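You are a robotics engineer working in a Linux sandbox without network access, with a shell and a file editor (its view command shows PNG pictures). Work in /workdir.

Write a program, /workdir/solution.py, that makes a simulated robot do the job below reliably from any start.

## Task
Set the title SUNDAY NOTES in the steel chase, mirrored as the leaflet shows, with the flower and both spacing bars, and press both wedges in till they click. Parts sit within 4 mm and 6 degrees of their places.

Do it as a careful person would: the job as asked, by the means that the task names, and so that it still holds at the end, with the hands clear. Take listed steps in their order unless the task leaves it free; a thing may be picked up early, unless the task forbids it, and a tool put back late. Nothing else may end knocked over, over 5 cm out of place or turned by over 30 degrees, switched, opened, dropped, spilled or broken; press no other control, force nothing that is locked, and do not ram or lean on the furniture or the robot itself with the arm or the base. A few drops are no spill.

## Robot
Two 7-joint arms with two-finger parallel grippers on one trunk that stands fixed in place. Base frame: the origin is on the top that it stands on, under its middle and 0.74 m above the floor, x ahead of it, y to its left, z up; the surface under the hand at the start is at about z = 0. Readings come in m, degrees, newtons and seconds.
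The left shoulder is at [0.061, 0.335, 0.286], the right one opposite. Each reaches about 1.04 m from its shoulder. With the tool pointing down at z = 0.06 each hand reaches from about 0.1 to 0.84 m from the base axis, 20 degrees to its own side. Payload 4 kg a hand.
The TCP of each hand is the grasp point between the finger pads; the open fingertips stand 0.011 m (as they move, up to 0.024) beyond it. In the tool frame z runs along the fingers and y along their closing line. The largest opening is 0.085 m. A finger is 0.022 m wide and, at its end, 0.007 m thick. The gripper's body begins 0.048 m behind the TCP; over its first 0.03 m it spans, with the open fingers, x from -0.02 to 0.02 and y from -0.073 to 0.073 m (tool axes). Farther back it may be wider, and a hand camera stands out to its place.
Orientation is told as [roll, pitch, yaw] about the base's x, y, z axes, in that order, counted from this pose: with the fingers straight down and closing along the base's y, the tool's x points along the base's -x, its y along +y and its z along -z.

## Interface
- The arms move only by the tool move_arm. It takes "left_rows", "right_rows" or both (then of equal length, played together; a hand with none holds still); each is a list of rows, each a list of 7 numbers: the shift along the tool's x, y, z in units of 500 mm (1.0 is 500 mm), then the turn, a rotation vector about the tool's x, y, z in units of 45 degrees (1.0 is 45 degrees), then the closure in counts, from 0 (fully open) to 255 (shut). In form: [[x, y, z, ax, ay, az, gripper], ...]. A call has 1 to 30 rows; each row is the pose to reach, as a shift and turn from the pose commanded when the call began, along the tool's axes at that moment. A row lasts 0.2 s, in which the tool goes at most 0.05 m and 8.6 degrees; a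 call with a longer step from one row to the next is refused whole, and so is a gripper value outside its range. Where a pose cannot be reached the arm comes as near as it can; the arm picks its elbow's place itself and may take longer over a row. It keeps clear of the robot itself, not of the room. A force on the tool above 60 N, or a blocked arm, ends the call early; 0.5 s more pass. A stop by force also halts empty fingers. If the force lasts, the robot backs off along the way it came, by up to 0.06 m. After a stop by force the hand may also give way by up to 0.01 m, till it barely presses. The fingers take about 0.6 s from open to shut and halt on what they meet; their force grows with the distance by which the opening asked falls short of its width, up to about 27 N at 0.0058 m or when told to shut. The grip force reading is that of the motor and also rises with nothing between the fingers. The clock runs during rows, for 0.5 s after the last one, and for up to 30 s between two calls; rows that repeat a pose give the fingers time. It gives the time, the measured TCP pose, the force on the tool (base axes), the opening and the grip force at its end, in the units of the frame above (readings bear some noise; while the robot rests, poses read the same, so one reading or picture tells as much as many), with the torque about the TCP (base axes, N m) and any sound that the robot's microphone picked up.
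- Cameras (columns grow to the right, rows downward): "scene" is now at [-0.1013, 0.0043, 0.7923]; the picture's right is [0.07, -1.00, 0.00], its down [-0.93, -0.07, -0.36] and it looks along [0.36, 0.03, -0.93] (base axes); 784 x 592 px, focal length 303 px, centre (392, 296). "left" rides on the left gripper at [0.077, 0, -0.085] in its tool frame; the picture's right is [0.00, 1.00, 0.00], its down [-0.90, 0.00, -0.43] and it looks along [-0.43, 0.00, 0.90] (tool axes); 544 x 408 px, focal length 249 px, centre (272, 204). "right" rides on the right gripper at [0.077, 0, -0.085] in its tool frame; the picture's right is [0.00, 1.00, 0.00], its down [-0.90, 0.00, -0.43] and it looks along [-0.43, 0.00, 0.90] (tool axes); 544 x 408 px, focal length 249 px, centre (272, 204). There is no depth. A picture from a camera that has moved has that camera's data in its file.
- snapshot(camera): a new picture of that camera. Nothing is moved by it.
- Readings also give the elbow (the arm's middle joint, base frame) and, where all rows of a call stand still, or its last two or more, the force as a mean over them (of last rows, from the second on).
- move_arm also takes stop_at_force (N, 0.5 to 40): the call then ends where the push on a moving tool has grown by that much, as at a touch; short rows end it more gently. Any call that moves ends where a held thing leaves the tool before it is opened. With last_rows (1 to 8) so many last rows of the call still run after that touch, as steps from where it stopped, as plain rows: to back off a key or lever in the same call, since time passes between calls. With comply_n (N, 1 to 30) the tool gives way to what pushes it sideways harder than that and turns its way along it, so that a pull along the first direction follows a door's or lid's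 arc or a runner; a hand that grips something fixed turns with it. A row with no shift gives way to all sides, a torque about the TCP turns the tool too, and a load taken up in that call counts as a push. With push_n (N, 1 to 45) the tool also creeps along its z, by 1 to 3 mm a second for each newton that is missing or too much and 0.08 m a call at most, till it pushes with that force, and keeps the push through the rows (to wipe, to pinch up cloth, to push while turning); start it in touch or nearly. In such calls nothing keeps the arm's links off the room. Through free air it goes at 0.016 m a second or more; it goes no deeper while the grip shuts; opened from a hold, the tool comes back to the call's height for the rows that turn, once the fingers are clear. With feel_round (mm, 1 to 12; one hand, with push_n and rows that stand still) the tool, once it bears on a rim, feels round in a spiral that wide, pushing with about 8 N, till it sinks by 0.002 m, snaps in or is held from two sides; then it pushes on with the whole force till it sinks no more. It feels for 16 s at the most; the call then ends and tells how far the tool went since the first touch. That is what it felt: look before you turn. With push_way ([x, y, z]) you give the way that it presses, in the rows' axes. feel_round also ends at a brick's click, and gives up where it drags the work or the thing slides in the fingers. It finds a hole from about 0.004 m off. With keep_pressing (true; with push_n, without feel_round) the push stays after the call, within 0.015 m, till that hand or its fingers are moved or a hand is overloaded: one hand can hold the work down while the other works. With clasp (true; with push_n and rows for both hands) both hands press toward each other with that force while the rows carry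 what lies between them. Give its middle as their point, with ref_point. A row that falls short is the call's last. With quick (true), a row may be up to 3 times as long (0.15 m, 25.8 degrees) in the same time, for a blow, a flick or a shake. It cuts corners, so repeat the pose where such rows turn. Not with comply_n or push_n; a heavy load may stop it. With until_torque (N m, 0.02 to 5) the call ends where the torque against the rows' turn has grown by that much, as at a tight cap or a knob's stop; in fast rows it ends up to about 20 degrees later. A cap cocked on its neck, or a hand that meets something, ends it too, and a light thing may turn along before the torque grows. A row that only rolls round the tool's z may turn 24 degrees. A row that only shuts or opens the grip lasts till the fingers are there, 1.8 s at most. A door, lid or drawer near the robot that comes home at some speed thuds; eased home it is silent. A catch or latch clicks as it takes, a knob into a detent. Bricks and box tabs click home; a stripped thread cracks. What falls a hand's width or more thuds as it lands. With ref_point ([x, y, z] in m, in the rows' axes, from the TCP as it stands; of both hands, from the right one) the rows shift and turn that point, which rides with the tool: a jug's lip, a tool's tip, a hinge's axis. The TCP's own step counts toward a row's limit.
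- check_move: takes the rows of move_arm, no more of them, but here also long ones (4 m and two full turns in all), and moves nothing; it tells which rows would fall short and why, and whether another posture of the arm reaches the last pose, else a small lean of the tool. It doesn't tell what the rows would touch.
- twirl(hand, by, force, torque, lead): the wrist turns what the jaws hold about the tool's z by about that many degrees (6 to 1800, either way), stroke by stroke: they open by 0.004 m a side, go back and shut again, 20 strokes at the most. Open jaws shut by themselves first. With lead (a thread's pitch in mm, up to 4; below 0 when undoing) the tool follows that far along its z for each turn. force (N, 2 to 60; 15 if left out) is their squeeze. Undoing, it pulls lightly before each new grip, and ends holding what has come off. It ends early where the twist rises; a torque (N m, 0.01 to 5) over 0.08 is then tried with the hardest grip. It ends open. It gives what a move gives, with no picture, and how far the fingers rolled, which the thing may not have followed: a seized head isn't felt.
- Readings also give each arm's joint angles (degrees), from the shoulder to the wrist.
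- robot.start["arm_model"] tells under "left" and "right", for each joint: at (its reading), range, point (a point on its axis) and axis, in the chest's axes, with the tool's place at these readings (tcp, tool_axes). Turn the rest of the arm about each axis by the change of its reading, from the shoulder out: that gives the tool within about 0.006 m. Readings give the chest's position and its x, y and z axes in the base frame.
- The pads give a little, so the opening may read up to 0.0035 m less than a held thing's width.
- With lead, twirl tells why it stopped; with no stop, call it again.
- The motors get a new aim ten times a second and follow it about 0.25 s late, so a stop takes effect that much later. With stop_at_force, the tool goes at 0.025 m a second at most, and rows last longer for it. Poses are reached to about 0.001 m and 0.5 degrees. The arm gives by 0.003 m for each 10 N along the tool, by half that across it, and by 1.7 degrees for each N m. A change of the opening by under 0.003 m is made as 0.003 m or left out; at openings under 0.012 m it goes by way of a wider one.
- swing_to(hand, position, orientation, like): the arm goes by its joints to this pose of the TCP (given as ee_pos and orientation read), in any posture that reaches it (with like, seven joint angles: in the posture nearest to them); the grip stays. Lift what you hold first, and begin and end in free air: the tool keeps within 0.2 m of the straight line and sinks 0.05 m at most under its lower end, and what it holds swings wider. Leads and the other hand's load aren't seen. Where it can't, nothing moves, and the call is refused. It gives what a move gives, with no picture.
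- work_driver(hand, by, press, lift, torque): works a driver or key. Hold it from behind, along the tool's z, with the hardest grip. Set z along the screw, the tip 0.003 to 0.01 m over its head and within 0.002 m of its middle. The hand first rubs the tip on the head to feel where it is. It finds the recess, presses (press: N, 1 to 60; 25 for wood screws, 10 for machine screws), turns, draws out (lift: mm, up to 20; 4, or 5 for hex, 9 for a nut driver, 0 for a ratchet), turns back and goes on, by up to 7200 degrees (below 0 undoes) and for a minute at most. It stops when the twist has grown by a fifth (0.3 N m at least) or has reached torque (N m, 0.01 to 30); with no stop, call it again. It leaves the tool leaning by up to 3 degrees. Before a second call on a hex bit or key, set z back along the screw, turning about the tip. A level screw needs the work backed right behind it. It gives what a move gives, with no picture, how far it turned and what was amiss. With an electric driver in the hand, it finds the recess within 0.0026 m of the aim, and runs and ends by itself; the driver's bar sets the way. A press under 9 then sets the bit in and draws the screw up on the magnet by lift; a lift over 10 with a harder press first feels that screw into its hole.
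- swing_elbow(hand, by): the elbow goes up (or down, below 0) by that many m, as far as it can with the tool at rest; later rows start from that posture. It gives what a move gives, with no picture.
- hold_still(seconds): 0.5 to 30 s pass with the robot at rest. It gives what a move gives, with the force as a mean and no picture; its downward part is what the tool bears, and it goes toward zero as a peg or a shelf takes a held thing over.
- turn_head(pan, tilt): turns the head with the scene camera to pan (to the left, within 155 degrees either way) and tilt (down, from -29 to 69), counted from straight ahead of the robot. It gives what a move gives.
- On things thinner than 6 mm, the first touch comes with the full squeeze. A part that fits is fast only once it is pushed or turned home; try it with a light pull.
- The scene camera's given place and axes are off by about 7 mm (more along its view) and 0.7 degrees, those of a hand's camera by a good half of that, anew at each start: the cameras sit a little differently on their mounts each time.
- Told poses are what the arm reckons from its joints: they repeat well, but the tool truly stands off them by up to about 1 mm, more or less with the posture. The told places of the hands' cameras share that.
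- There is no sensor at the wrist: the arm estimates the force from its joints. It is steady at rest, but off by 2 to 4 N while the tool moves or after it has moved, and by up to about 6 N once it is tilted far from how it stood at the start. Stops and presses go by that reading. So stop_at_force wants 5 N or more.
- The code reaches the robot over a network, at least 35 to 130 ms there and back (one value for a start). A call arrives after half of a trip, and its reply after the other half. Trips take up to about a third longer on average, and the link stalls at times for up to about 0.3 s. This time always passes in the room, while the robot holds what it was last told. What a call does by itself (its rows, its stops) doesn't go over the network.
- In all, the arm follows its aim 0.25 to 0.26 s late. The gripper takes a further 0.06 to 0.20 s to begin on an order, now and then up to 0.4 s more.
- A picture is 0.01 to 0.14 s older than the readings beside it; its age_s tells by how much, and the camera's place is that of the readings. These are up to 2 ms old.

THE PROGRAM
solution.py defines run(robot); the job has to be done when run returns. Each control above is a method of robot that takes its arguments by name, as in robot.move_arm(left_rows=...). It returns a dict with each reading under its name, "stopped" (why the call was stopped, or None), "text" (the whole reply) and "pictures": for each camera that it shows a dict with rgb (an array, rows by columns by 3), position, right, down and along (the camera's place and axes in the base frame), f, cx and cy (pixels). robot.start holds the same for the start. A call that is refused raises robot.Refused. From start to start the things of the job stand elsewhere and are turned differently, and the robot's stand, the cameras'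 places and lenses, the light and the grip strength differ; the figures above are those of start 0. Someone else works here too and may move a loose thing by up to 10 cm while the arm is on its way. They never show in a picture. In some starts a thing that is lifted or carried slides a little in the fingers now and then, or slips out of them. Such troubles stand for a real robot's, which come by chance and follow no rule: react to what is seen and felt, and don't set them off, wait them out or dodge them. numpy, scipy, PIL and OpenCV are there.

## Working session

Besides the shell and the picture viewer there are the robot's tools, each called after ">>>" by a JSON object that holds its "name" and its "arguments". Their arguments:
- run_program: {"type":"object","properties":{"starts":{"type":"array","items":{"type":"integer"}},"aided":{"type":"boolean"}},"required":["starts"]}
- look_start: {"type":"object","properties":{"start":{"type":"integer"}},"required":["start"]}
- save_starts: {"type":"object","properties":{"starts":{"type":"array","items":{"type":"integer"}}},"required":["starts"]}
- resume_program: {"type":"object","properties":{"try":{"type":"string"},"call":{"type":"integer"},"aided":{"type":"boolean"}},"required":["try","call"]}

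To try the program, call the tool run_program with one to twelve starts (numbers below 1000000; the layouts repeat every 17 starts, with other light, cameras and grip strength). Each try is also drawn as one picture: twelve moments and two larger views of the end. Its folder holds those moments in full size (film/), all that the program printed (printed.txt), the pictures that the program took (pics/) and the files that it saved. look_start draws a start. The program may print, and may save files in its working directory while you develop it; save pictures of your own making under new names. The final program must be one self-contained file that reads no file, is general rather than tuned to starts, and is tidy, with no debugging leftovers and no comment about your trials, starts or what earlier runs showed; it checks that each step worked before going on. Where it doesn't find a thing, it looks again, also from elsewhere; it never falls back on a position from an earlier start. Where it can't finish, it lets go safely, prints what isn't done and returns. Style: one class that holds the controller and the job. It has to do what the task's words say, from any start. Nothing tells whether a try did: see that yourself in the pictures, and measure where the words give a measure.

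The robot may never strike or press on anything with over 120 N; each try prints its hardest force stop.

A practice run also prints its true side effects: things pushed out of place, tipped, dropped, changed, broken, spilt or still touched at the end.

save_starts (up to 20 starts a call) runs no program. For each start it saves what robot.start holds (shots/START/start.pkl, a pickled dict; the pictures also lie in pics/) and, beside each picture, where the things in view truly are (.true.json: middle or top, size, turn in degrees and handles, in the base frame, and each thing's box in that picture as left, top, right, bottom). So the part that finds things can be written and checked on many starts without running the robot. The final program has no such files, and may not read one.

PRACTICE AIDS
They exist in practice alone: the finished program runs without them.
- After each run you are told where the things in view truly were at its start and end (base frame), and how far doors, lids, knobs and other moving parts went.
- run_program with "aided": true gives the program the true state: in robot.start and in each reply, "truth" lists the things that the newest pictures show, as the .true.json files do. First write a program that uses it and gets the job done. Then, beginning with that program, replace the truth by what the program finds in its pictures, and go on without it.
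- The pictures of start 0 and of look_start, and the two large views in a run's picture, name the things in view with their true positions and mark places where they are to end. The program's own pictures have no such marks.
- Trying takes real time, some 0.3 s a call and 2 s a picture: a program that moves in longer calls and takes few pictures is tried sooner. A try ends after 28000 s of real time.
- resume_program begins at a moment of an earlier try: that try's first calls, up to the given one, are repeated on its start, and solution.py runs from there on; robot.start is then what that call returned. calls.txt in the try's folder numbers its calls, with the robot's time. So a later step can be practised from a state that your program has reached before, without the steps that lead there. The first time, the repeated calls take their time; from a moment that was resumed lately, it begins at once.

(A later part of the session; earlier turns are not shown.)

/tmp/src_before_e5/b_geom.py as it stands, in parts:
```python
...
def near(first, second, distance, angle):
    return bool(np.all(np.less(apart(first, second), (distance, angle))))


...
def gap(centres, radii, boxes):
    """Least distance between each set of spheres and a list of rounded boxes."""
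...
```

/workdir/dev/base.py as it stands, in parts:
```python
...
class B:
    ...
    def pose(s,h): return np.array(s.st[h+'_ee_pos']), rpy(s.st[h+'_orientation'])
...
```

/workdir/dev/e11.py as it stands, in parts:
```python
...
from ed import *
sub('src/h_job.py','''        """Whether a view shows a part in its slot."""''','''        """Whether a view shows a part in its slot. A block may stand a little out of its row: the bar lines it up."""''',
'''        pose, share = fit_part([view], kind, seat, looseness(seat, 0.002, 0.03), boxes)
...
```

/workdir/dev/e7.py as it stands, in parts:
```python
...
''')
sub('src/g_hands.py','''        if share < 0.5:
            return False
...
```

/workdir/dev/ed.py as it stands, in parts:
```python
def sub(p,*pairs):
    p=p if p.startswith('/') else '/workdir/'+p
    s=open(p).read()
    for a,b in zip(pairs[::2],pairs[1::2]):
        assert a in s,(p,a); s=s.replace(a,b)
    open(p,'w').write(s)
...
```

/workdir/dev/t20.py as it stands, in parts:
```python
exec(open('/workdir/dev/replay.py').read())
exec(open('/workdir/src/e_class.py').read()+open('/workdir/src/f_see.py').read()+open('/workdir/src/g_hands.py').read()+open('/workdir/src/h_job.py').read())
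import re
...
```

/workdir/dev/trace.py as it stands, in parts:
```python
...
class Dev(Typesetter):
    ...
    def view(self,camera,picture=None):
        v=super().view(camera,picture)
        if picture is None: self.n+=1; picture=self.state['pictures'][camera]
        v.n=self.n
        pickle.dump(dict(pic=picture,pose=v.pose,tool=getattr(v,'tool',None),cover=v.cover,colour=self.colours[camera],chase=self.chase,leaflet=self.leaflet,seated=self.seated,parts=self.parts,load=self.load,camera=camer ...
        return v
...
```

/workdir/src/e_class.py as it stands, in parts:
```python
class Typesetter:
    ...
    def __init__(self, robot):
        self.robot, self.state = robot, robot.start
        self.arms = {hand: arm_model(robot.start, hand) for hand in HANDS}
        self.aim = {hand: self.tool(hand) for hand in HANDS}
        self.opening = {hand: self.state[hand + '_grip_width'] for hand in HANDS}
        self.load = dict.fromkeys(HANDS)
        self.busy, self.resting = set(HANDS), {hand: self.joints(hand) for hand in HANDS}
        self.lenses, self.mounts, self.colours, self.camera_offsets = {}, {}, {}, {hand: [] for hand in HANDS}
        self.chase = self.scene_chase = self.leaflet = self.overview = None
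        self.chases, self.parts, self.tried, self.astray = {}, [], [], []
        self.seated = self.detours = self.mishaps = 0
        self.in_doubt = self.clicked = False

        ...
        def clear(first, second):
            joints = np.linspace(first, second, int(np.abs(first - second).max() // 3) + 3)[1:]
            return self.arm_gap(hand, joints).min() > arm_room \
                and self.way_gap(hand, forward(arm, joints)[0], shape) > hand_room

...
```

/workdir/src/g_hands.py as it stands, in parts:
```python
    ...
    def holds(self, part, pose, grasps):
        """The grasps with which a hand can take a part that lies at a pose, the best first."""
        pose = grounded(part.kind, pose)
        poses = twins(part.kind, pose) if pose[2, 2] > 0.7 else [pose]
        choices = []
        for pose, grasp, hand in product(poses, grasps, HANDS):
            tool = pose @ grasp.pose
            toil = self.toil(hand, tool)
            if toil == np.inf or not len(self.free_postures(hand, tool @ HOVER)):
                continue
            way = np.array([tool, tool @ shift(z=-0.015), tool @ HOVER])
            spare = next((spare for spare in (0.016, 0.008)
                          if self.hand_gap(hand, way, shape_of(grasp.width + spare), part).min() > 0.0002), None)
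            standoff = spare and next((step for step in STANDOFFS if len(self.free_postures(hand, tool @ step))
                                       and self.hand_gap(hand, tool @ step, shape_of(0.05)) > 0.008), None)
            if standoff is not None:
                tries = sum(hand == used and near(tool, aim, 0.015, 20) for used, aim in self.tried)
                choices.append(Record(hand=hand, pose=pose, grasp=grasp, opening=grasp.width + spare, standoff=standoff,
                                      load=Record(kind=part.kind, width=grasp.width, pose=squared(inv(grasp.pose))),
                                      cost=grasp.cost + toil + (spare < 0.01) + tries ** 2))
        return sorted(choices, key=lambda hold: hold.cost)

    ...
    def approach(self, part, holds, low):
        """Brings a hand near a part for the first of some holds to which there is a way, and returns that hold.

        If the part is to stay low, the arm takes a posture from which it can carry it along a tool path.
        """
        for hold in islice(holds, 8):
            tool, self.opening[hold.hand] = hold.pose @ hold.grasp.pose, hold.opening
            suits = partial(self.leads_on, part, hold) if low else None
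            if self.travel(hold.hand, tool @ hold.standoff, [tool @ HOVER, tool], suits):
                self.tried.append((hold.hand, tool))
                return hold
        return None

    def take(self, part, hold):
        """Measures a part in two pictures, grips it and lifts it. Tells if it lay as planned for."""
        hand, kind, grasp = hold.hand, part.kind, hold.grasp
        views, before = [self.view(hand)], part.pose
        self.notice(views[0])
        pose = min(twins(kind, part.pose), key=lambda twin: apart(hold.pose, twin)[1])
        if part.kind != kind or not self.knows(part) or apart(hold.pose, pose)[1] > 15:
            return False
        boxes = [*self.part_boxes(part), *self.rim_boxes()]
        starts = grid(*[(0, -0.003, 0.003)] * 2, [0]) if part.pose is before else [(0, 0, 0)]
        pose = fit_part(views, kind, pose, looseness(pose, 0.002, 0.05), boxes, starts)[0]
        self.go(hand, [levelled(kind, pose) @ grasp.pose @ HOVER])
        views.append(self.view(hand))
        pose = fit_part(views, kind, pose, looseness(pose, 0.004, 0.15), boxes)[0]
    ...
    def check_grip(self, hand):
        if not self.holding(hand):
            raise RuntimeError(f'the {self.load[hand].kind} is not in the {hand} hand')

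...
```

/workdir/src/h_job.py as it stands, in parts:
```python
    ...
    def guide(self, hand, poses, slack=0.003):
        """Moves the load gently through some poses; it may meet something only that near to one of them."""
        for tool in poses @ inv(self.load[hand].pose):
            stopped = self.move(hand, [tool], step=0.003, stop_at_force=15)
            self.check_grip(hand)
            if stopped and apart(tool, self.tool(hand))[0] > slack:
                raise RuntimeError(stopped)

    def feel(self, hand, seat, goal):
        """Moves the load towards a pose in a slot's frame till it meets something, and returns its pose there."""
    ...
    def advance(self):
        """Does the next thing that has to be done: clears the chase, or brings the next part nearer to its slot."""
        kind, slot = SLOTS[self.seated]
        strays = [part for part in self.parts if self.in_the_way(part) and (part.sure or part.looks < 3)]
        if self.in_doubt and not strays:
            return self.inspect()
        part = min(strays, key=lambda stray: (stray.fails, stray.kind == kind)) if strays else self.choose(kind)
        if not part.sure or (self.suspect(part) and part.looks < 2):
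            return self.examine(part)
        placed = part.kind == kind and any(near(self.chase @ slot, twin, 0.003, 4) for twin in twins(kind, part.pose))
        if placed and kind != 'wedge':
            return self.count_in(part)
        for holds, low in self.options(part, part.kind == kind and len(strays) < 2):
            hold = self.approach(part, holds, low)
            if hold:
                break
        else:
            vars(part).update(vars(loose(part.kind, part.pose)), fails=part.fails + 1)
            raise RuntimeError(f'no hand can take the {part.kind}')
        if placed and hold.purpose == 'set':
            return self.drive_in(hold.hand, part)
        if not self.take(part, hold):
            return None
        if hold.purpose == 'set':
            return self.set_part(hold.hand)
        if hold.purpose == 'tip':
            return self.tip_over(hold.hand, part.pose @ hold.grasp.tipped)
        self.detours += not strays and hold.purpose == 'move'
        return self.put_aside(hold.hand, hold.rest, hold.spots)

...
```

```bash
cd /workdir && cat src/d_vision.py
```

```text
# ---------------------------------------------------------------- pictures

def make_view(picture):
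    rot = Rotation.from_matrix(np.transpose([picture['right'], picture['down'], picture['along']])).as_matrix()
    logs = np.log(cv2.GaussianBlur(picture['rgb'].astype(np.float32), (0, 0), 0.7) + 5)
    return Record(pose=frame(rot, picture['position']), f=picture['f'], logs=logs, cover=[], tones={},
                  centre=np.array([picture['cx'], picture['cy']]) - 0.5, size=np.array(logs.shape[1::-1]))


def tone(view, name):
    if name not in view.tones:
        view.tones[name] = view.logs @ np.float32(TONES[name])
    return view.tones[name]


def project(view, points):
    local = (points - view.pose[:3, 3]) @ view.pose[:3, :3]
    return local[..., :2] / np.maximum(local[..., 2:], 1e-3) * view.f + view.centre


def ground(view, pixels, height):
    """Where the rays through some pixels come down to a given height."""
    flat = (np.asarray(pixels) - view.centre) / view.f
    rays = flat @ view.pose[:3, :2].T + view.pose[:3, 2]
    return view.pose[:3, 3] + rays * (height - view.pose[2, 3]) / np.minimum(rays[..., 2:], -1e-3)


def sample(image, pixels):
    return map_coordinates(image, [pixels[..., 1], pixels[..., 0]], order=1, mode='nearest')


def crossing(view, points, box):
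    """At which shares of their way the rays to some points enter and leave a box."""
    (pose, half, rounding), eye = box, view.pose[:3, 3]
    start, ray = (eye - pose[:3, 3]) @ pose[:3, :3], (points - eye) @ pose[:3, :3] + 1e-12
    middle, width = -start / ray, np.add(half, rounding) / np.abs(ray)
    return (middle - width).max(-1), (middle + width).min(-1)


def visible(view, points, boxes=()):
    """Which points lie in the picture, hidden neither by the robot nor by one of the boxes."""
    pixels = project(view, points)
    seen = ((pixels > 2) & (pixels < view.size - 3)).all(-1)
    for box in [*view.cover, *boxes]:
        enter, leave = crossing(view, points, box)
        seen &= (enter > leave) | (enter > 0.995) | (leave < 0)
    return seen


def table_colour(view, points, boxes=()):
    """The commonest colour at some points of the table."""
    pixels = np.round(project(view, points[visible(view, points, boxes)])).astype(int)
    logs = view.logs[pixels[:, 1], pixels[:, 0]]
    hues = logs - logs.mean(1, keepdims=True)
    alike = norm(hues[:, None] - hues[::max(1, len(hues) // 100)], axis=2) < 0.05
    return np.median(logs[alike[:, alike.sum(0).argmax()]], 0)


def rectangle(low, high, height=0.0):
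    return np.array([(low[0], low[1], height), (high[0], low[1], height),
                     (high[0], high[1], height), (low[0], high[1], height)])


def along(segments, spacing, margin=0.1):
    """Points and directions along line segments."""
    points, ways = [], []
    for start, end in segments:
        count = max(1, int(round(norm(end - start) / spacing)))
        points.append(start + np.outer(margin + (1 - 2 * margin) * (np.arange(count) + 0.5) / count, end - start))
        ways.append(np.tile(unit(end - start), (count, 1)))
    return np.concatenate(points), np.concatenate(ways)


def around(corners, spacing):
    return along(zip(corners, np.roll(corners, -1, 0)), spacing)


def silhouette(view, pose, corners):
    """The corners of a convex body that bound it in a view, counter-clockwise as seen."""
    pixels = project(view, mapped(pose, corners)).astype(np.float32)
    return corners[cv2.convexHull(pixels, clockwise=True, returnPoints=False)[:, 0]]


def find_edges(view, pose, name, points, ways, reach):
    """For model points, the nearby picture edges where a tone is higher on the left: pixels, normals, strengths."""
    pixels = project(view, mapped(pose, points))
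    tangents = unit(project(view, mapped(pose, points + 1e-4 * ways)) - pixels)
    normals = tangents[:, ::-1] * (1, -1)
    steps = np.arange(-reach - 1.5, reach + 1.51, 0.5)
    lines = pixels[:, None] + normals[:, None] * steps[:, None]
    strip = np.float32(lines[:, :, None] + tangents[:, None, None] * [[-1], [0], [1]]).reshape(len(lines), -1, 2)
    logs = cv2.remap(view.logs, strip, None, cv2.INTER_LINEAR, borderMode=cv2.BORDER_REPLICATE)
    logs = logs.reshape(len(lines), -1, 3, 3).mean(2)
    profile, rows = logs @ TONES[name], np.arange(len(lines))[:, None]
    slope = profile[:, 2:] - profile[:, :-2]
    rough = (slope * (1 - 0.3 * (steps[1:-1] / reach) ** 2))[:, 2:-2].argmax(1)[:, None] + 2
    colours = np.exp(logs)
    change = colours[:, 2:] - colours[:, :-2]
    steepness = (change * change[rows, rough]).sum(-1)
    best = rough - 2 + steepness[rows, np.clip(rough + np.arange(-2, 3), 1, slope.shape[1] - 2)].argmax(1)[:, None]
    before, peak, after = steepness[rows, np.clip(best + np.arange(-1, 2), 0, slope.shape[1] - 1)].T
    fine = np.clip(0.25 * (before - after) / np.minimum(before - 2 * peak + after, -1e-9), -0.5, 0.5)
    return pixels + normals * (steps[best[:, 0] + 1] + fine)[:, None], normals, slope[rows, rough][:, 0]


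def fit_edges(views, model, pose, sigma, reaches, boxes=(), prior=None, pivot=np.eye(4)):
    """Moves a model till its edges lie on those in the pictures.

    model(view, pose) lists (tone, points, directions); sigma tells how far the pose may stray from the prior, along
    and about the axes of a pivot in the model. Returns the pose and the share of the points in sight that fit.
    """
    prior = pose if prior is None else prior
    for reach in reaches:
        sets, total = [], 0
        for view in views:
            for name, points, ways in model(view, pose):
                seen = visible(view, mapped(pose, points), boxes)
                if not seen.any():
                    continue
                pixels, normals, strength = find_edges(view, pose, name, points[seen], ways[seen], reach)
                clear = strength > WEAKEST_EDGE
                sets.append((view, points[seen][clear], pixels[clear], normals[clear]))
                total += seen.sum()
        if total < 8:
            return pose, 0.0
        for _ in range(3):
            trials = np.concatenate([[pose], pose @ PROBES])
            misses = np.concatenate([((project(view, mapped(trials, points)) - pixels) * normals).sum(-1)
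                                     for view, points, pixels, normals in sets], 1)
            strays = offset(prior @ pivot, trials @ pivot) / sigma
            weights = 1 / np.sqrt(1 + (misses[0] / max(0.5, reach / 4)) ** 2) / max(1.0, reach / 3)
            errors = np.concatenate([misses * weights, strays], 1)
            pose = pose @ nudge(-1e-5 * np.linalg.lstsq((errors[1:] - errors[0]).T, errors[0], rcond=None)[0])
    return pose, (np.abs(misses[0]) < 1.0).sum() / total


PROBES = nudge(1e-5 * np.eye(6))
WEAKEST_EDGE = 0.025


def camera_mount(view):
    """A hand camera's true place on the tool, from how it sees the open gripper."""
    points, ways = along(np.concatenate([GRIPPER_EDGES[:, ::-1], GRIPPER_EDGES * (1, -1, 1)]), 0.001)
    view = Record(**{**vars(view), 'pose': CAMERA_MOUNT, 'cover': []})
    normals = unit(project(view, points + 1e-4 * ways) - project(view, points))[:, ::-1] * (3, -3)
    shifts = grid(*[np.arange(-0.0135, 0.014, 0.0015)] * 3)
    pixels = project(view, points[::2] + shifts[:, None])
    dark = cv2.GaussianBlur(tone(view, 'dark'), (0, 0), 1.3)
    contrast = np.clip(sample(dark, pixels + normals[::2]) - sample(dark, pixels - normals[::2]), -0.5, 0.7)
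    pose, share = fit_edges([view], lambda *_: [('dark', points, ways)], shift(*shifts[contrast.mean(1).argmax()]),
                            np.array([0.005] * 3 + [0.006] * 3), (5, 3, 2, 2), prior=np.eye(4))
    return inv(pose) @ CAMERA_MOUNT, share


def chase_edges(view, pose):
    body = np.concatenate([rectangle(np.negative(OUTSIDE), OUTSIDE, height) for height in (0, RIM)])
    return [('blue', *around(silhouette(view, pose, body), 0.004)),
            ('dark', *around(rectangle(np.negative(POCKET), POCKET, RIM), 0.004)),
            *[('red', *around(rectangle(*mark, RIM), 0.004)) for mark in RED_MARKS]]


def find_chase(view):
    """The chase in a wide view: a dark grey rectangle on the table's colour, with red marks at one end."""
    places = grid(np.arange(-0.1, 1.0, 0.004), np.arange(-0.8, 0.8, 0.004), [0.01]).reshape(-1, 400, 3)
    blue, light = (sample(tone(view, name), project(view, places)) for name in ('blue', 'light'))
    seen = visible(view, places)
    steel = np.float32(seen & (blue > 0.12) & (light < -0.2))
    table = np.float32(seen & (np.abs(blue) < 0.12) & (light > -0.5))
    patch = grid(*[np.arange(-32, 33) * 0.004] * 2, [0]).reshape(65, 65, 3)
    best = (0, None)
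    for yaw in range(0, 180, 6):
        beyond = (np.abs(mapped(turn('z', -yaw), patch)[..., :2]) - OUTSIDE).max(-1)
        inner, outer = np.float32(beyond < 0), np.float32((beyond > 0.004) & (beyond < 0.02))
        score = cv2.filter2D(steel, -1, inner / inner.sum()) * cv2.filter2D(table, -1, outer / outer.sum())
        if score.max() > best[0]:
            best = score.max(), shift(*places.reshape(-1, 3)[score.argmax(), :2]) @ turn('z', yaw)
    if best[0] < 0.3:
        return None
    sigma = np.array([0.01, 0.01, 0.002, 0.003, 0.003, 0.1])
    guesses = best[1] @ frame(at=grid(*[np.arange(-0.018, 0.02, 0.006)] * 2, [0]))
    pose, share = max((fit_edges([view], chase_edges, guess, sigma, (4, 2)) for guess in guesses), key=lambda fit: fit[1])
    marks = np.concatenate([around(rectangle(*mark, RIM), 0.004)[0] for mark in RED_MARKS])
    pose = max(pose, pose @ turn('z', 180),
               key=lambda twin: sample(tone(view, 'red'), project(view, mapped(twin, marks))).mean())
    pose, share = fit_edges([view], chase_edges, pose, sigma, (3, 2))
    return pose if share > 0.5 else None


def find_leaflet(view, chase):
    """The pose of the middle of the leaflet's lower edge; its y axis points behind the leaflet."""
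    lean = turn('x', 90 - LEAFLET_LEAN)
    points, ways = around(mapped(lean, rectangle((-LEAFLET_WIDTH / 2, 0), (LEAFLET_WIDTH / 2, LEAFLET_LENGTH))), 0.02)
    inward = 0.008 * np.cross(lean[:3, 2], ways)
    guesses = grid(np.arange(-0.25, 0.25, 0.008), np.arange(0.1, 0.4, 0.008), [0], np.arange(-30, 31, 3))
    poses = chase @ frame(at=guesses[:, :3]) @ turn('z', guesses[:, 3])
    inside, outside = (sample(tone(view, 'paper'), project(view, mapped(poses, points + side * inward)))
                       for side in (1, -1))
    score = np.clip(inside - outside, -0.2, 0.4).mean(1)
    return fit_edges([view], lambda *_: [('paper', points, ways)], poses[score.argmax()],
                     np.array([0.02, 0.02, 0.002, 0.01, 0.01, 0.1]), (4, 3, 2))
```

```bash
cd /workdir && cat src/d_vparts.py
```

```text
# ---------------------------------------------------------------- finding parts

FACE = 0.001 * grid(np.arange(-6, 7, 2), np.arange(-10, 11, 2), [10.7])


def colour_of(kind):
    return {'bar': 'blue', 'wedge': 'red'}.get(kind, 'wood')


@cache
def body(kind):
    """Corners of a part; those of a block without its raised sign."""
    half = HALF_SIZES[kind]
    top, bottom = (rectangle(-half, half, side * half[2]) for side in (1, -1))
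    if kind == 'wedge':
        return np.concatenate([top, bottom + (0, 0, CHAMFER[2]), bottom - np.sign(bottom) * (*CHAMFER[:2], 0)])
    return np.concatenate([top - (0, 0, RELIEF * (kind != 'bar')), bottom])


@cache
def sign_of(kind):
    """A block's sign: points and directions along its outline, and the block's face at 10 and 1 pixels a millimetre."""
    loops = [np.array([point.split(',') for point in loop.split()], int) for loop in OUTLINES[kind].split('/')]
    face = np.full((10 * WIDTHS[kind], 320), 255, np.uint8)
    cv2.fillPoly(face, [loop[:, ::-1] + (160, 5 * WIDTHS[kind]) for loop in loops], 0)
    small = cv2.resize(np.float32(face), None, fx=0.1, fy=0.1, interpolation=cv2.INTER_AREA)
    corners = [np.c_[1e-4 * loop, np.full(len(loop), HALF_SIZES[kind][2])] for loop in loops]
    sides = [side for loop in corners for side in zip(loop, np.roll(loop, -1, 0)) if norm(side[1] - side[0]) > 0.0012]
    points, ways = along(sides, 0.0015)
    return Record(points=points, ways=ways, face=face, small=cv2.GaussianBlur(small, (3, 3), 0))


def part_edges(kind):
    def model(view, pose):
        edges = [(colour_of(kind), *around(silhouette(view, pose, body(kind)), 0.004 if kind == 'bar' else 0.002))]
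        eye = (inv(pose) @ view.pose)[:3, 3]
        if kind in OUTLINES and unit(eye)[2] > 0.4:
            points, ways = sign_of(kind).points, sign_of(kind).ways
            facing = (np.cross(ways, (0, 0, 1)) * (eye - points)).sum(1) > 0
            edges.append(('red' if kind == '*' else 'dark', points - np.outer(facing, (0, 0, RELIEF)), ways))
        return edges
    return model


def looseness(pose, rise, tilt):
    """How far a resting part may stray along and about its own axes."""
    upright = np.abs(pose[2, :3]) > 0.7
    return np.concatenate([np.where(upright, rise, 0.006), np.where(upright, 0.3, tilt)])


def fit_part(views, kind, pose, sigma, boxes=(), starts=((0, 0, 0),), pivot=np.eye(4)):
    """A part's pose from its edges and the share of them that fit, the best of some shifted first guesses."""
    reach = max(3, round(0.003 * views[0].f / norm(views[0].pose[:3, 3] - pose[:3, 3])))
    fits = [fit_edges(views, part_edges(kind), shift(*start) @ pose, sigma, (reach, 3, 2, 2), boxes, pose, pivot)
            for start in starts]
    return max(fits, key=lambda fit: round(fit[1], 1))


def levelled(kind, pose):
    """The pose without tilts that are too small to tell."""
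    least = {'bar': (0.0013, 0.003, 0.003), 'wedge': 0.002 if abs(pose[2, 2]) < 0.96 else 0.01}.get(kind, 0.0013)
    up = np.where(np.abs(pose[2, :3]) * HALF_SIZES[kind] < least, 0, pose[2, :3])
    return pose @ frame(Rotation.align_vectors([pose[2, :3]], [up])[0].as_matrix())


def resting(kind, rot, place):
    """The pose of a part that lies on the table or on a board, turned as given."""
    return frame(rot[..., :3, :3], (place[0], place[1], BOARD / 2 + np.abs(rot[2, :3]) @ HALF_SIZES[kind]))


def read_sign(view, place, top=0.024):
    """The likeliest kinds and poses of a block that stands upright near a place."""
    patch = 0.001 * grid(np.arange(-32, 33), np.arange(-35, 36), [0])
    poses = shift(place[0], place[1], top) @ turn('z', np.arange(0, 360, 10))
    images = np.float32(sample(tone(view, 'light'), project(view, mapped(poses, patch)))).reshape(-1, 65, 71)
    guesses = []
    for kind in OUTLINES:
        face = sign_of(kind).small
        scores = np.array([cv2.matchTemplate(image, face, cv2.TM_CCOEFF_NORMED) for image in images])
        scores = scores[:18] if kind in REVERSIBLE else scores
        for _ in range(3):
            yaw, *corner = np.unravel_index(scores.argmax(), scores.shape)
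            middle = 0.001 * (corner + (np.array(face.shape) - (65, 71)) / 2)
            guesses.append((scores.max(), kind, poses[yaw] @ shift(*middle, -0.0105)))
            scores[np.arange(yaw - 3, yaw + 4) % len(scores)] = 0
    guesses.sort(key=lambda guess: -guess[0])
    return [(kind, pose) for score, kind, pose in guesses[:5] if score > max(0.4, guesses[0][0] - 0.12)]


def sign_match(view, kind, pose):
    """The correlation between a picture and the look of a block's face."""
    half = HALF_SIZES[kind]
    points = grid(*[np.arange(0.0004 - size, size - 0.0003, 0.0004) for size in half[:2]], [half[2] - RELIEF])
    points = points[visible(view, mapped(pose, points))]
    if len(points) < 1000:
        return 0.0
    rays = (inv(pose) @ view.pose)[:3, 3] - points
    places = points + half + np.multiply.outer(np.linspace(0, RELIEF, 4), rays / np.maximum(rays[:, 2:], 1e-3))
    expected = sample(sign_of(kind).face, 1e4 * places[..., 1::-1]).min(0)
    return np.nan_to_num(np.corrcoef(expected, sample(tone(view, 'light'), project(view, mapped(pose, points))))[0, 1])


def in_sight(view, kind, pose, boxes=()):
    """The share of a part that a view would show, and none if it looks at it too flatly."""
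    points = mapped(pose, grid(np.linspace(-1, 1, 5), (-1, 0, 1), (-1, 1)) * HALF_SIZES[kind])
    return visible(view, points, boxes).mean() * (unit(view.pose[:3, 3] - pose[:3, 3])[2] > 0.55)


def shadow(chart, kind, pose):
    """The polygon that a part covers on a chart, in its cells."""
    places = ground(chart.view, project(chart.view, mapped(pose, body(kind))), CHART_HEIGHT)
    return cv2.convexHull(np.float32(mapped(inv(chart.pose), places)[:, 1::-1] / CHART_CELL))[:, 0]


def slid(chart, kind, poses):
    """Slides a part from each of some poses to where it covers most votes nearby: their sums, and the new poses."""
    reach = 65 if kind == 'bar' else 26
    middle = shadow(chart, kind, poses[0]).mean(0)
    window = cv2.getRectSubPix(chart.votes[kind], (2 * reach + 1, 2 * reach + 1), middle.tolist())
    scores, slides = [], []
    for pose in poses:
        corners = shadow(chart, kind, pose)
        low = np.floor(corners.min(0))
        stamp = np.zeros(np.minimum(corners.max(0) - low + 2, 2 * reach).astype(int)[::-1], np.float32)
        cv2.fillConvexPoly(stamp, np.int32(np.round(16 * (corners - low))), 1, shift=4)
        _, score, _, corner = cv2.minMaxLoc(cv2.matchTemplate(window, stamp, cv2.TM_CCORR))
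        scores.append(score)
        slides.append(chart.pose[:3, :2] @ (corner + middle - reach - low)[::-1] * CHART_CELL)
    return np.array(scores), frame(at=np.array(slides)) @ poses


def resting_poses(kind, place):
    """The ways in which a part may lie on the table at a place."""
    yaws = turn('z', np.arange(0, 180, 4 if kind == 'bar' else 10))
    return np.array([resting(kind, yaw @ turn(*side), place) for side in RESTING_SIDES[kind] for yaw in yaws])


def match_outline(chart, kind, place):
    """The likeliest resting poses of a part whose colour shows near a place."""
    scores, poses = slid(chart, kind, resting_poses(kind, place))
    chosen = []
    for index in np.argsort(-scores):
        if scores.max() - scores[index] <= 0.4 * abs(scores.max()) \
                and not any(near(pose, twin, np.inf, 45) for pose in chosen for twin in turn('z', [0, 180]) @ poses[index]):
            chosen.append(poses[index])
    return chosen


def inkiness(view, pose, points, boxes=()):
    """How much some points of a block look like its sign rather than like wood or the table."""
    points = mapped(pose, points)
    pixels = project(view, points[visible(view, points, boxes)])
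    dark, wood, red = (sample(tone(view, name), pixels) for name in ('dark', 'wood', 'red'))
    return np.mean(((dark > 0.3) & (wood < 0.1)) | (red > 0.6)) if len(pixels) > 10 else 0.15


def face_ink(view, pose):
    return inkiness(view, pose, FACE, [(pose @ shift(z=-0.002), HALF_SIZES['block'] - (0, 0, 0.002), 0)])


def overlap(view, kind, pose, boxes, alike):
    """How well a part's outline and the patch of its colour cover each other, from 0 to 1.

    Signs count for neither, nor does what boxes hide of the part, nor the colour of things alike around it.
    """
    corners = project(view, mapped(pose, silhouette(view, pose, body(kind))))
    scale = view.f / norm(view.pose[:3, 3] - pose[:3, 3])
    pixels = corners.mean(0) + scale * grid(*[np.linspace(-1, 1, 70)] * 2) * (HALF_SIZES[kind].max() + 0.019)
    outward = unit(np.roll(corners, -1, 0) - corners)[:, ::-1] * (-1, 1)
    beyond = ((pixels[:, None] - corners) * outward).sum(-1).max(1) / scale
    eye, floor = view.pose[:3, 3], ground(view, pixels, BOARD)
    surface = eye + (floor - eye) * crossing(view, floor, (pose, HALF_SIZES[kind], 0))[0][:, None]
    counted = np.where(beyond < 0, visible(view, surface, boxes), (beyond < 0.009) & visible(view, floor, alike))
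    colour, dark, red = (sample(tone(view, name), pixels) for name in (colour_of(kind), 'dark', 'red'))
    counted &= (red < 0.55) | (kind == 'wedge')
    coloured = counted & (colour > (0.35 if kind == 'block' else 0.55) * np.percentile(colour[beyond < 0], 80))
    inside = counted & (beyond < 0) & (coloured | (dark < 0.3) | (kind != 'block'))
    return (inside & coloured).sum() / max(1, (inside | coloured).sum())


def judged(view, kind, pose, boxes):
    """A guess at a part, fitted to a view: its pose, whether it fits and is sure, and how good the view was."""
    pose, share = fit_part([view], kind, pose, looseness(pose, 0.002, 0.02 if kind == 'wedge' else 0.1), boxes)
    match = sign_match(view, kind, pose) if kind in OUTLINES else share
    sight = view.pose[:3, 3] - pose[:3, 3]
    part = Record(kind=kind, pose=levelled(kind, pose), fits=share > 0.55 and match > 0.7, merit=match + share / 4,
                  quality=view.f / norm(sight) * unit(sight)[2] ** 2)
    part.merit += 0.15 * (kind == 'bar' and face_up(part))
    part.merit -= (kind == 'wedge') * (0.15 * (pose[2, 2] < -0.7) + 0.08 * (abs(pose[2, 1]) > 0.7))
    if kind == 'block':
        ink, cover = face_ink(view, pose), overlap(view, kind, pose, boxes, boxes)
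        part.merit += ink - 8 * max(0, 0.88 - cover) - 3 * np.sort(np.abs(pose[2, :3]))[1]
        part.quality *= 0.8 + ink
        part.fits = share > 0.5 and cover > 0.85 and part.quality > CLOSE_LOOK \
            and inkiness(view, frame(at=pose[:3, 3]), FACE * (1, 0.6, 1)) < 0.2
    part.sure = part.fits and in_sight(view, kind, pose, boxes) > 0.85
    return part


def identify(chart, kind, place, boxes):
    """The part that rests near a place."""
    view = chart.view
    if view.f / norm(view.pose[:3, 3] - place) < LEAST_SCALE:
        return Record(kind=kind, pose=match_outline(chart, kind, place)[0], sure=False, quality=0)
    if kind == 'block':
        fits = [fit for fit in (judged(view, *guess, boxes) for guess in read_sign(view, place)) if fit.fits]
        if fits:
            return max(fits, key=lambda fit: fit.merit)
    poses = match_outline(chart, kind, place)
    if kind != 'bar':
        poses += [pose @ turn('x', 180) for pose in poses if abs(pose[2, 2]) < 0.5]
    return max((judged(view, kind, pose, boxes) for pose in poses), key=lambda fit: fit.merit)


def leaning_poses(kind, place):
    """The ways in which a part may lean on something at a place."""
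    if kind == 'bar':
        yaw, pitch, roll = grid(np.arange(0, 180, 4), np.arange(-15, 16, 7.5), np.arange(0, 180, 30)).T
        return shift(*place) @ turn('z', yaw) @ turn('y', pitch) @ turn('x', roll)
    yaw, roll = grid(np.arange(0, 180, 10), np.arange(0, 180, 15)).T
    return np.concatenate([shift(*place) @ turn('z', yaw) @ turn('x', roll) @ turn(axis, 90) for axis in 'xyz'])


def match_leaning(charts, kind, place):
    """The likeliest leaning poses of a part near a place, each set where the views' rays to it meet."""
    scores, poses = map(np.array, zip(*(slid(chart, kind, leaning_poses(kind, place)) for chart in charts)))
    scores, eyes, chosen = scores.sum(0), np.array([chart.view.pose[:3, 3] for chart in charts]), []
    for _ in range(6):
        best = poses[:, scores.argmax()]
        rays = unit(best[:, :3, 3] - eyes)
        across = np.eye(3) - rays[:, :, None] * rays[:, None]
        chosen.append(frame(best[0, :3, :3], np.linalg.solve(across.sum(0), np.einsum('vij,vj', across, eyes))))
        scores[np.abs((poses[0, :, :3, :3] * best[0, :3, :3]).sum(1)).min(1) > 0.92] = -np.inf
    return chosen


def tumbled(charts, kind, place, boxes):
    """The kind and pose of a part near a place from several views, however it lies; the pose is None if none fits."""
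    views, sigma = [chart.view for chart in charts], np.array([0.005] * 3 + [0.2] * 3)

    def beside(pose):
        return max(0, gap(np.array([(*place[:2], pose[2, 3])]), 0.002, [(pose, HALF_SIZES[kind], 0)]))

    def rated(guess):
        pose, share = fit_part(views, kind, guess, sigma, boxes)
        cover = np.mean([overlap(view, kind, pose, boxes, charts[0].alike[kind]) for view in views])
        sunk = max(0, -0.003 - corners_of(kind, pose)[:, 2].min())
        return (share + 2 * cover) / 3 - 20 * (sunk + beside(pose)) + 0.03 * (np.abs(pose[2, :3]).max() > 0.98), pose

    guesses = [*match_outline(charts[0], kind, place), *match_leaning(charts, kind, place)]
    flips = turn('x', [0, 180] if kind == 'wedge' else [0])
    merit, pose = max((rated(guess @ flip) for guess in guesses for flip in flips), key=lambda fit: fit[0])
    if kind == 'block':
        for letter, guess in read_sign(views[0], pose[:3, 3], max(0.024, pose[2, 3] + 0.0105)):
            upright, share = fit_part(views, letter, guess, sigma, boxes)
            if share > 0.55 and not beside(upright) and min(sign_match(view, letter, upright) for view in views) > 0.7:
                return letter, levelled(letter, upright)
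        pose = max((rated(guess)[1] for guess in pose @ turn('y', [0, 90, 180, 270])),
                   key=lambda pose: max(face_ink(view, pose) for view in views) + pose[2, 2] / 50)
    if kind == 'bar' and pose[2, 2] < 0:
        pose = pose @ turn('x', 180)
    return kind, levelled(kind, pose) if merit > 0.7 else None


def blobs(mask):
    """The connected pieces of a mask, largest first, each as the indices of its cells."""
    _, labels, stats, _ = cv2.connectedComponentsWithStats(mask)
    cells = np.argwhere(labels)
    order = 1 + np.argsort(-stats[1:, cv2.CC_STAT_AREA])
    return [cells[labels[tuple(cells.T)] == label] for label in order[:40]]


def colour_masks(view, places, seen):
    """Which cells of the chart show a block, a wedge or a bar."""
    pixels = np.float32(project(view, places))
    wood, red, blue = (cv2.remap(tone(view, name), pixels, None, cv2.INTER_LINEAR) for name in ('wood', 'red', 'blue'))
    tinted, reddish = seen & (red < 0.55) & (wood > 1.4 * red), np.uint8(seen & (red > 0.55))
    near_wood = cv2.dilate(np.uint8(tinted & (wood > 0.22)), np.ones((15, 15)))
    wooden = near_wood * (tinted & (wood > 0.12))
    for cells in blobs(reddish):
        if len(cells) * CHART_CELL ** 2 < FLOWER_AREA:
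            wooden[tuple(cells.T)], reddish[tuple(cells.T)] = 1, 0
    wooden = cv2.morphologyEx(wooden, cv2.MORPH_CLOSE, cv2.getStructuringElement(cv2.MORPH_ELLIPSE, (9, 9)))
    wooden = cv2.morphologyEx(wooden, cv2.MORPH_OPEN, np.ones((5, 5)))
    for cells in blobs(wooden):
        if cells.min() < 10 or (wooden.shape - cells).min() < 10:
            wooden[tuple(cells.T)] = 0
    return {'wedge': reddish, 'block': wooden, 'bar': np.uint8(seen & (blue > 0.65))}


def make_chart(view, chase, boxes, known):
    """A view laid out on the table. For each kind of part, a cell votes 1 if it has its colour, else -1.

    Cells do not vote if they are hidden, or show a known thing that may look alike.
    """
    pose = chase @ shift(*TABLE[0], CHART_HEIGHT)
    axes = [np.arange(0, high - low, CHART_CELL) for low, high in zip(*TABLE)]
    places = mapped(pose, grid(*axes, [0])).reshape(len(axes[0]), -1, 3)
    marks = [(chase @ shift(*np.mean(mark, 0), RIM), (*np.ptp(mark, axis=0) / 2, 0), 0.003) for mark in RED_MARKS]
    coarse = places[1::3, 1::3]
    seen = visible(view, coarse, boxes) & (unit(view.pose[:3, 3] - coarse)[..., 2] > 0.4)
    seen, unmarked = (cv2.erode(cv2.resize(np.uint8(mask), places.shape[1::-1], interpolation=cv2.INTER_NEAREST), None)
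                      for mask in (seen, seen & visible(view, coarse, marks)))
    votes = {kind: np.float32((seen if kind == 'bar' else unmarked) * (2.0 * mask - 1))
             for kind, mask in colour_masks(view, places, seen > 0).items()}
    chart = Record(view=view, pose=pose, places=places, votes=votes, alike={'wedge': marks, 'block': [], 'bar': []})
    for part in known:
        kinds = {'*': ['block', 'wedge'], 'wedge': ['block', 'wedge'], 'bar': ['bar']}.get(part.kind, ['block'])
        strike(chart, part, kinds, 0)
        for kind in kinds:
            chart.alike[kind] += boxes_of([part])
    return chart


def strike(chart, part, kinds, vote):
    corners = np.int32(np.round(shadow(chart, part.kind, part.pose)))
    for kind in kinds:
        cv2.fillConvexPoly(chart.votes[kind], corners, vote)
        cv2.polylines(chart.votes[kind], [corners], True, vote, 3)


def find_parts(view, chase, boxes, known=()):
    """All parts that show on the table, except in or behind some boxes; known parts are left out too."""
    chart, parts = make_chart(view, chase, boxes, known), []
    for kind, votes in chart.votes.items():
        for _ in range(20):
            cells = next(iter(blobs(np.uint8(votes > 0))), [])
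            if len(cells) * CHART_CELL ** 2 < LEAST_AREA[kind]:
                break
            cell = cells[norm(cells - cells.mean(0), axis=1).argmin()]
            parts.append(identify(chart, kind, chart.places[tuple(cell)], [*boxes, *boxes_of(known)]))
            strike(chart, parts[-1], chart.votes, -1)
            cv2.circle(votes, cell[::-1].tolist(), 4, -1, -1)
    return parts
```

```bash
cd /workdir && grep -n -E 'bar' runs/025_start23/trace.txt | grep -v '^[0-9]*: *[0-9]*   v[0-9]*: ' | cut -c1-190 | tail -30; tail -32 runs/025_start23/trace.txt | cut -c1-200; cat dev/mock2.py | head -120
```

```text
145: 607 examine bar [-299.2  218.     7.6] 0
148: 624 take bar left [-297.2  215.2    7. ] SET lean 10 cost 1.4
151: 635 DROP bar from [-50.5  36.7  52.3] to (array([-64.9,  22.1,  30.3]), 'tilt 17')
152: 637 examine bar [-34.9  25.4   8.8] 0
154: 640 examine bar [-70.   11.9   9.7] 0
156: 652   PUZZLE v94-96 bar -> bar True [-71.9  14.2  21.8] [0.14, 0.0, 0.99] tilt 8 ('true', 'bar', array([-71.9,  14.1,  21.3]), 9) cpu 3
158: 669 take bar right [-71.9  14.2  21.8] SET lean 8 cost 1.6
173: 693   v100 sits bar True
242: 947 examine bar [405.4 128.8   7.5] 0
244: 958 take bar right [405.7 128.6   7. ] SET lean 1 cost 0.8
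247: 973 DROP bar from [ -4.  -48.2  52.3] to (array([  0.4, -40.2,  12.3]), 'tilt 90')
248: 975 examine bar [ -4.3 -48.    8.8] 0
250: 978 examine bar [  4.6 -41.2   9.9] 1
252: 991   PUZZLE v142-145 bar -> bar True [  1.3 -40.5  12. ] [-0.0, 0.0, 1.0] tilt 0 ('true', 'bar', array([  0.4, -40.2,  12.3]), 90) cpu 3
1261 examine block [-108.7   59.8   13. ] 0
1265   v185: bar? wedge
1273 take wedge left [140. -70.  17.] SET lean 10 cost 1.4
1273   v186: bar? wedge
1280   taken True v187 [235.9  12.6  16.7] tilt 0.0 width 30.1
1285 DROP wedge from [-60.3 -28.1  62.2] to (array([-67.9,  34.3,  20.2]), 'tilt 0')
1287 examine wedge [-67.9 -15.4  18.7] 0
1292   v188: bar?
1294   v189 chase [ 0.2 -0.2 -0.3] -0.16
1294 inspect v189 15 -> 15 [] worst mm 1.5 yaw 0.8 share 0.78 match 0.81
1300   swing  left 4 s
1300   v190: bar? wedge?
1300 examine wedge [ -58.1 -146.1   19. ] 0
1306   v191: bar? wedge
1311   PUZZLE v191-193 wedge -> wedge True [ -60.5 -145.3    8.8] [-1.0, 0.0, 0.0] tilt 90 ('true', 'wedge', array([ -59.9, -145.6,    8.5]), 90) cpu 4
1320 take wedge right [ -60.5 -145.3    8.8] ROLL lean 35 cost 1.4
1320   v194: bar? wedge
1327   taken True v195 [159.6 210.6   9.5] tilt 0.0 width 30.1
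1338   put aside [140. -70.  17.]
1347 take wedge right [140. -70.  17.] SET lean 20 cost 1.4
1347   v196: bar? wedge
1353   taken True v197 [234.7   9.5  17.3] tilt 0.0 width 30.1
1360   v198 load moved [ 0.4 -0.1 -0.3] [ 0.1 -0.3  0. ]
1360   v198 chase [ 0.1  0.5 -0.2] -0.11
1361     at [ 0.2 -0.4 23.4] [-0.2  0.1 -0.1] force [3.  1.9 0.2]
1364     at [ 0.1 -0.5  0.8] [-0.2  0.  -0.1] force [4.8 2.2 0.8]
1366   let go [ 0.1 -0.5  0.8] [-0.2  0.  -0.1] force [4.8 2.2 0.8]
1372    push 20 z 64.4 [-0.7 -8.8 20.2]
1372    ! move_arm  {'heard': 'snap'}
1379   v199 chase [ 0.2 -0.1  0.3] -0.02
1379 inspect v199 16 -> 16 [] worst mm 1.2 yaw 0.8 share 0.70 match 0.83
1386   swing  right 5 s
# planner test with oracle vision: python dev/mock2.py start...   (uses src/*.py + dev/trace.py)
import sys, os, glob
src=''.join(open(f).read() for f in sorted(glob.glob('/workdir/src/[a-y]_*.py')))
exec(compile(src,'solution.py','exec'))
m=open('/workdir/dev/mock.py').read(); exec(m[m.index('class Mock'):m.index("if __name__")])
import pickle, json, time
VERBOSE=os.environ.get('V')
def world(n):
    from collections import Counter
    need=Counter(k for k,_ in SLOTS); W=[]
    for s in range(n%17,57,17):
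        for f in sorted(glob.glob(f'/workdir/shots/{s}/pics/*.true.json'))[::-1]:
            for t in json.load(open(f))['things']:
                if t['name'] not in TN: continue
                k=TN[t['name']]; P=shift(*t['centre'])@turn('z',t['yaw'])@turn('y',90 if t['tilt']>60 else 0)@turn('x',t['tilt'] if t['tilt']<60 else 0)
                if need[k]>0 and all(norm(w.pose[:3,3]-P[:3,3])>0.02 for w in W): W.append(Record(kind=k,pose=P)); need[k]-=1
    return W
def find_parts(view,chase,boxes,known=()):
    out=[]
    for w in WORLD:
        if any(norm(k.pose[:3,3]-w.pose[:3,3])<0.008 for k in known): continue
        sight=view.pose[:3,3]-w.pose[:3,3]; scale=view.f/norm(sight)
        if visible(view,corners_of(w.kind,w.pose),boxes).mean()<0.5 or unit(sight)[2]<0.4: continue
        q=scale*unit(sight)[2]**2 if scale>LEAST_SCALE else 0; sure=q>0 and in_sight(view,w.kind,w.pose,boxes)>0.85; k=w.kind
        if k in OUTLINES and w.pose[2,2]<0.7: k='block'; sure&=q>CLOSE_LOOK
        elif k in OUTLINES and not sure: k='block'
        out.append(Record(kind=k,pose=w.pose.copy(),sure=sure,quality=q))
    return out
def fit_part(views,kind,pose,*a):
    return pose,1.0
def find_chase(view,f=find_chase):
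    global CH
    if CH is None: CH=f(view)
    return CH
os.makedirs('/tmp/mock',exist_ok=True)
for n in map(int,sys.argv[1:]):
    os.makedirs(f'/tmp/mock/{n}',exist_ok=True); os.chdir(f'/tmp/mock/{n}')
    exec(open('/workdir/dev/trace.py').read().replace("pickle.dump(","(lambda *a:0)(").replace("open('v%03d.pkl'%self.n,'wb')","0")); WORLD=world(n); CH=None
    class Oracle(Dev):
        def fit_chase(s,view,pose,*a): return pose
        def advance(s):
            pickle.dump({k:v for k,v in vars(s).items() if k not in('robot','held')},open('state.pkl','wb')); super().advance()
        def recover(s):
            super().recover(); s.mishaps+=6
        def measure_load(s,*a): pass
        def sits(s,*a): return True
        def inspect(s): s.in_doubt=False; s.look_at('bar', s.chase @ shift(z=RIM), (0.18, 0.22), list(s.chases))
        def holding(s,h): return True
        def press(s,*a): super().press(*a); s.clicked=True
        def feel(s,h,seat,g): return np.eye(4)
        def take(s,part,hold):
            r=super().take(part,hold)
            if r:
                s.held=min(WORLD,key=lambda w:norm(w.pose[:3,3]-part.pose[:3,3])); WORLD[:]=[w for w in WORLD if w is not s.held]; s.rel0=inv(part.pose)@s.held.pose
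            return r
        def let_go(s,hand,spare):
            p=super().let_go(hand,spare); s.held.pose=grounded(s.held.kind,p.pose@s.rel0); WORLD.append(s.held); return p
    from collections import Counter
    print=lambda *a,_p=__builtins__.print,**k: None if a[0]=='Trouble:' or a[0].startswith('The title') else _p(*a,**k)
    missing=Counter(k for k,_ in SLOTS)-Counter(w.kind for w in WORLD)
    for i,k in enumerate(missing): WORLD.append(Record(kind=k,pose=shift(0.16,0.0-0.06*i,0.0115)))
    r=Mock(n); d=Oracle(r); t=time.time()
    try: d.work()
    except Exception: log(traceback.format_exc()); print(traceback.format_exc()[-400:])
    T=open('trace.txt').read()
    print('start',n,'seated',d.seated,'sim %.0f s, %d calls, %d pics, cpu %.0f s'%(r.t,r.calls,d.n,time.time()-t),len(d.chases),'hands; aside',T.count('put aside'),'swings',T.count('swing'),'loaded',T.count('LOADED'),'trouble',T.count('TROUBLE'),dict(missing) or '',flush=True)
```

```bash
cd /workdir && grep -n -E 'take S|TROUBLE|short' runs/025_start25/trace.txt | cut -c1-330 | head -14; sed -n 1,200p dev/mock.py | head -90; cat dev/mockall.sh
```

```text
18:  82 take S right [ 97.4 -90.9  11.1] SET lean 10 cost 1.3
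31: 128 TROUBLE RuntimeError: the U is not in the right hand ['advance', 'set_part', 'guide', 'check_grip']
251:1054 take S right [-275.6  -98.    12.5] SET lean 10 cost 0.9
253:     short: [  4.4 -25.  -23.9] [ 77.4  64.3  -5.   34.9  -0.7  81.  -90.6] [-2.5  1.3  0.1] [('right hand out of reach, approached as far as the arm can', "row 1 (row 1: the arm would meet the robot's body; short by 0.007 m and 2.0 degrees)")]
254:1055 TROUBLE RuntimeError: the arm fell short ['advance', 'take', 'take', 'take', 'go']
255:1060 take S right [-275.6  -98.    12.5] SET lean 10 cost 1.6
257:     short: [  2.9 -23.3 -22.8] [ 77.1  63.6  -5.8  36.6   0.1  79.7 -90. ] [-1.4  0.1  0.4] [('right hand out of reach, approached as far as the arm can', "row 1 (row 1: the arm would meet the robot's body; short by 0.005 m and 1.0 degrees)")]
258:1061 TROUBLE RuntimeError: the arm fell short ['advance', 'take', 'take', 'take', 'go']
259:1066 take S right [-275.6  -98.    12.5] SET lean 10 cost 4.6
261:     short: [  2.7 -20.8 -20.6] [ 77.3  63.3  -4.7  37.9  -0.9  78.9 -90.3] [-0.4  0.2 -0.7] [('right hand out of reach, approached as far as the arm can', "row 2 (row 2: the arm would meet the robot's body; short by 0.03 m and 5.0 degrees)")]
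262:1068 TROUBLE RuntimeError: the arm fell short ['advance', 'take', 'take', 'take', 'go']
263:1073 take S right [-275.6  -98.    12.5] SET lean 10 cost 9.6
265:     short: [  3.6 -23.1 -23.2] [ 77.2  63.6  -5.4  36.6  -0.1  79.8 -90.7] [-1.7  0.5 -0.3] [('right hand out of reach, approached as far as the arm can', "row 1 (row 1: the arm would meet the robot's body; short by 0.005 m and 1.0 degrees)")]
266:1074 TROUBLE RuntimeError: the arm fell short ['advance', 'take', 'take', 'take', 'go']
# kinematic stand-in for the robot: python dev/mock.py start...  (runs solution.py)
import sys, pickle, json, runpy, time, numpy as np
G=runpy.run_path('/workdir/solution.py'); globals().update({k:v for k,v in G.items() if not k.startswith('__')})
class Mock:
    class Refused(Exception): pass
    def __init__(s,n):
        s.n=n; s.start=pickle.load(open(f'/workdir/shots/{n}/start.pkl','rb'))
        s.start['truth']=json.load(open(f'/workdir/shots/{n}/pics/000_scene.true.json'))['things']
        s.arm={h:arm_model(s.start,h) for h in HANDS}
        for a in s.arm.values(): a.limits=a.limits-np.outer(LIMIT_MARGIN,(1,-1))
        s.q={h:np.array(s.start[h+'_joint angles']) for h in HANDS}; s.w={h:0.0853 for h in HANDS}; s.t=0; s.calls=0
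    def reply(s,**kw):
        s.calls+=1; r=dict(stopped=None,text='',time_s=s.t,truth=s.start['truth'],pictures={})
        for h in HANDS:
            T=forward(s.arm[h],s.q[h])[0]
            r[h+'_ee_pos']=T[:3,3].tolist(); r[h+'_orientation']=Rotation.from_matrix((T@FINGERS_DOWN)[:3,:3]).as_euler('xyz',degrees=True).tolist()
            r[h+'_joint angles']=s.q[h].tolist(); r[h+'_grip_width']=s.w[h]; r[h+'_force']=[0,0,0]
        return {**r,**kw}
    def sim(s,h,rows):
        T=forward(s.arm[h],s.q[h])[0]; P=np.array([T,*(T@nudge(np.array(rows)[:,:6]*([.5]*3+[np.pi/4]*3)))])
        c,f=track(s.arm[h],s.q[h],between(P[:-1],P[1:],4).reshape(1,-1,4,4)); return c[0,-1],f[0]
    def move_arm(s,**kw):
        for h in HANDS:
            if h+'_rows' in kw:
                rows=kw[h+'_rows']; assert len(rows)<=30
                s.q[h],f=s.sim(h,rows); s.t+=0.2*len(rows)+0.6; s.w[h]=0.0853*(1-rows[-1][6]/255)
                if not f: print('MOCK: path fails',h,np.round(s.q[h]))
        return s.reply()
    def check_move(s,**kw):
        return {'text':'mock',**{h+' hand would fall short':1 for h in HANDS if h+'_rows' in kw and not s.sim(h,kw[h+'_rows'])[1]}}
    def swing_to(s,hand,position,orientation,like):
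        s.t+=np.abs(s.q[hand]-like).max()/20+0.8; s.q[hand]=np.array(like); return s.reply()
    def turn_head(s,**kw): return s.reply()
    def hold_still(s,**kw): return s.reply()
    def snapshot(s,camera):
        p=dict(s.start['pictures'][camera])
        if camera!='scene':
            C=forward(s.arm[camera],s.q[camera])[0]@CAMERA_MOUNT; p.update(position=C[:3,3],right=C[:3,0],down=C[:3,1],along=C[:3,2])
        return s.reply(pictures={camera:p})
if __name__=='__main__':
    import os; os.makedirs('/tmp/mock',exist_ok=True); os.chdir('/tmp/mock')
    for n in sys.argv[1:]:
        m=Mock(int(n)); t=time.time(); G['run'](m); print('start',n,'sim %.0f s, %d calls, cpu %.0f s'%(m.t,m.calls,time.time()-t))
#!/bin/bash
printf '%s\n' "$@" | OMP_NUM_THREADS=1 OPENBLAS_NUM_THREADS=1 xargs -P 2 -I{} sh -c 'timeout ${T:-200} python /workdir/dev/mock2.py {} || echo start {} TIMEOUT'
```

```bash
cd /workdir && cat dev/ed.py && cat > dev/e12.py <<'EOF'
import sys; sys.path.insert(0,'dev')
from ed import *
sub('src/d_vision.py','''        seen &= (enter > leave) | (enter > 0.995) | (leave < 0)
''','''        hidden = seen & (enter < leave) & (enter < 0.995) & (leave > 0)
        if box[2] > 0.03:
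            shares = np.linspace(enter[hidden], leave[hidden], 7, axis=-1).clip(0, 1)[..., None]
            hidden[hidden] = gap(shares * points[hidden][:, None] + (1 - shares) * view.pose[:3, 3], 0.002, [box]) < 0
        seen &= ~hidden
''')
sub('src/g_hands.py','''            if standoff is not None:
                tries = sum(hand == used and near(tool, aim, 0.015, 20) for used, aim in self.tried)
''','''            tries = sum(near(tool, aim, 0.015, 20) + near(tool, aim, 0.03, 360) for used, aim in self.failed
                        if used == hand)
            if standoff is not None and tries < 4:
''')
sub('src/g_hands.py','(spare < 0.01) + tries ** 2))','(spare < 0.01) + tries / 2))')
sub('src/g_hands.py','''                self.tried.append((hold.hand, tool))
''','')
sub('src/g_hands.py','''        views, before = [self.view(hand)], part.pose
''','''        views, before = [self.view(hand)], part.pose
        self.failed.append((hand, hold.pose @ grasp.pose))
''')
sub('src/g_hands.py','''        self.check_grip(hand)
        return True

    def holding''','''        self.check_grip(hand)
        self.failed.pop()
        return True

    def holding''')
sub('src/e_class.py','self.parts, self.tried,','self.parts, self.failed,')
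sub('src/h_job.py','''            raise RuntimeError(f'no hand can take''','''            self.failed.clear()
            raise RuntimeError(f'no hand can take''')
EOF
python dev/e12.py && grep -n "tried" src/* dev/trace.py dev/mock2.py
```

```text
def sub(p,*pairs):
    p=p if p.startswith('/') else '/workdir/'+p
    s=open(p).read()
    for a,b in zip(pairs[::2],pairs[1::2]):
        assert a in s,(p,a); s=s.replace(a,b)
    open(p,'w').write(s)
def cut(p,start,end,new):
    p='/workdir/'+p; s=open(p).read(); a=s.index(start); b=s.index(end,a) if end else len(s); open(p,'w').write(s[:a]+new+s[b:])
```

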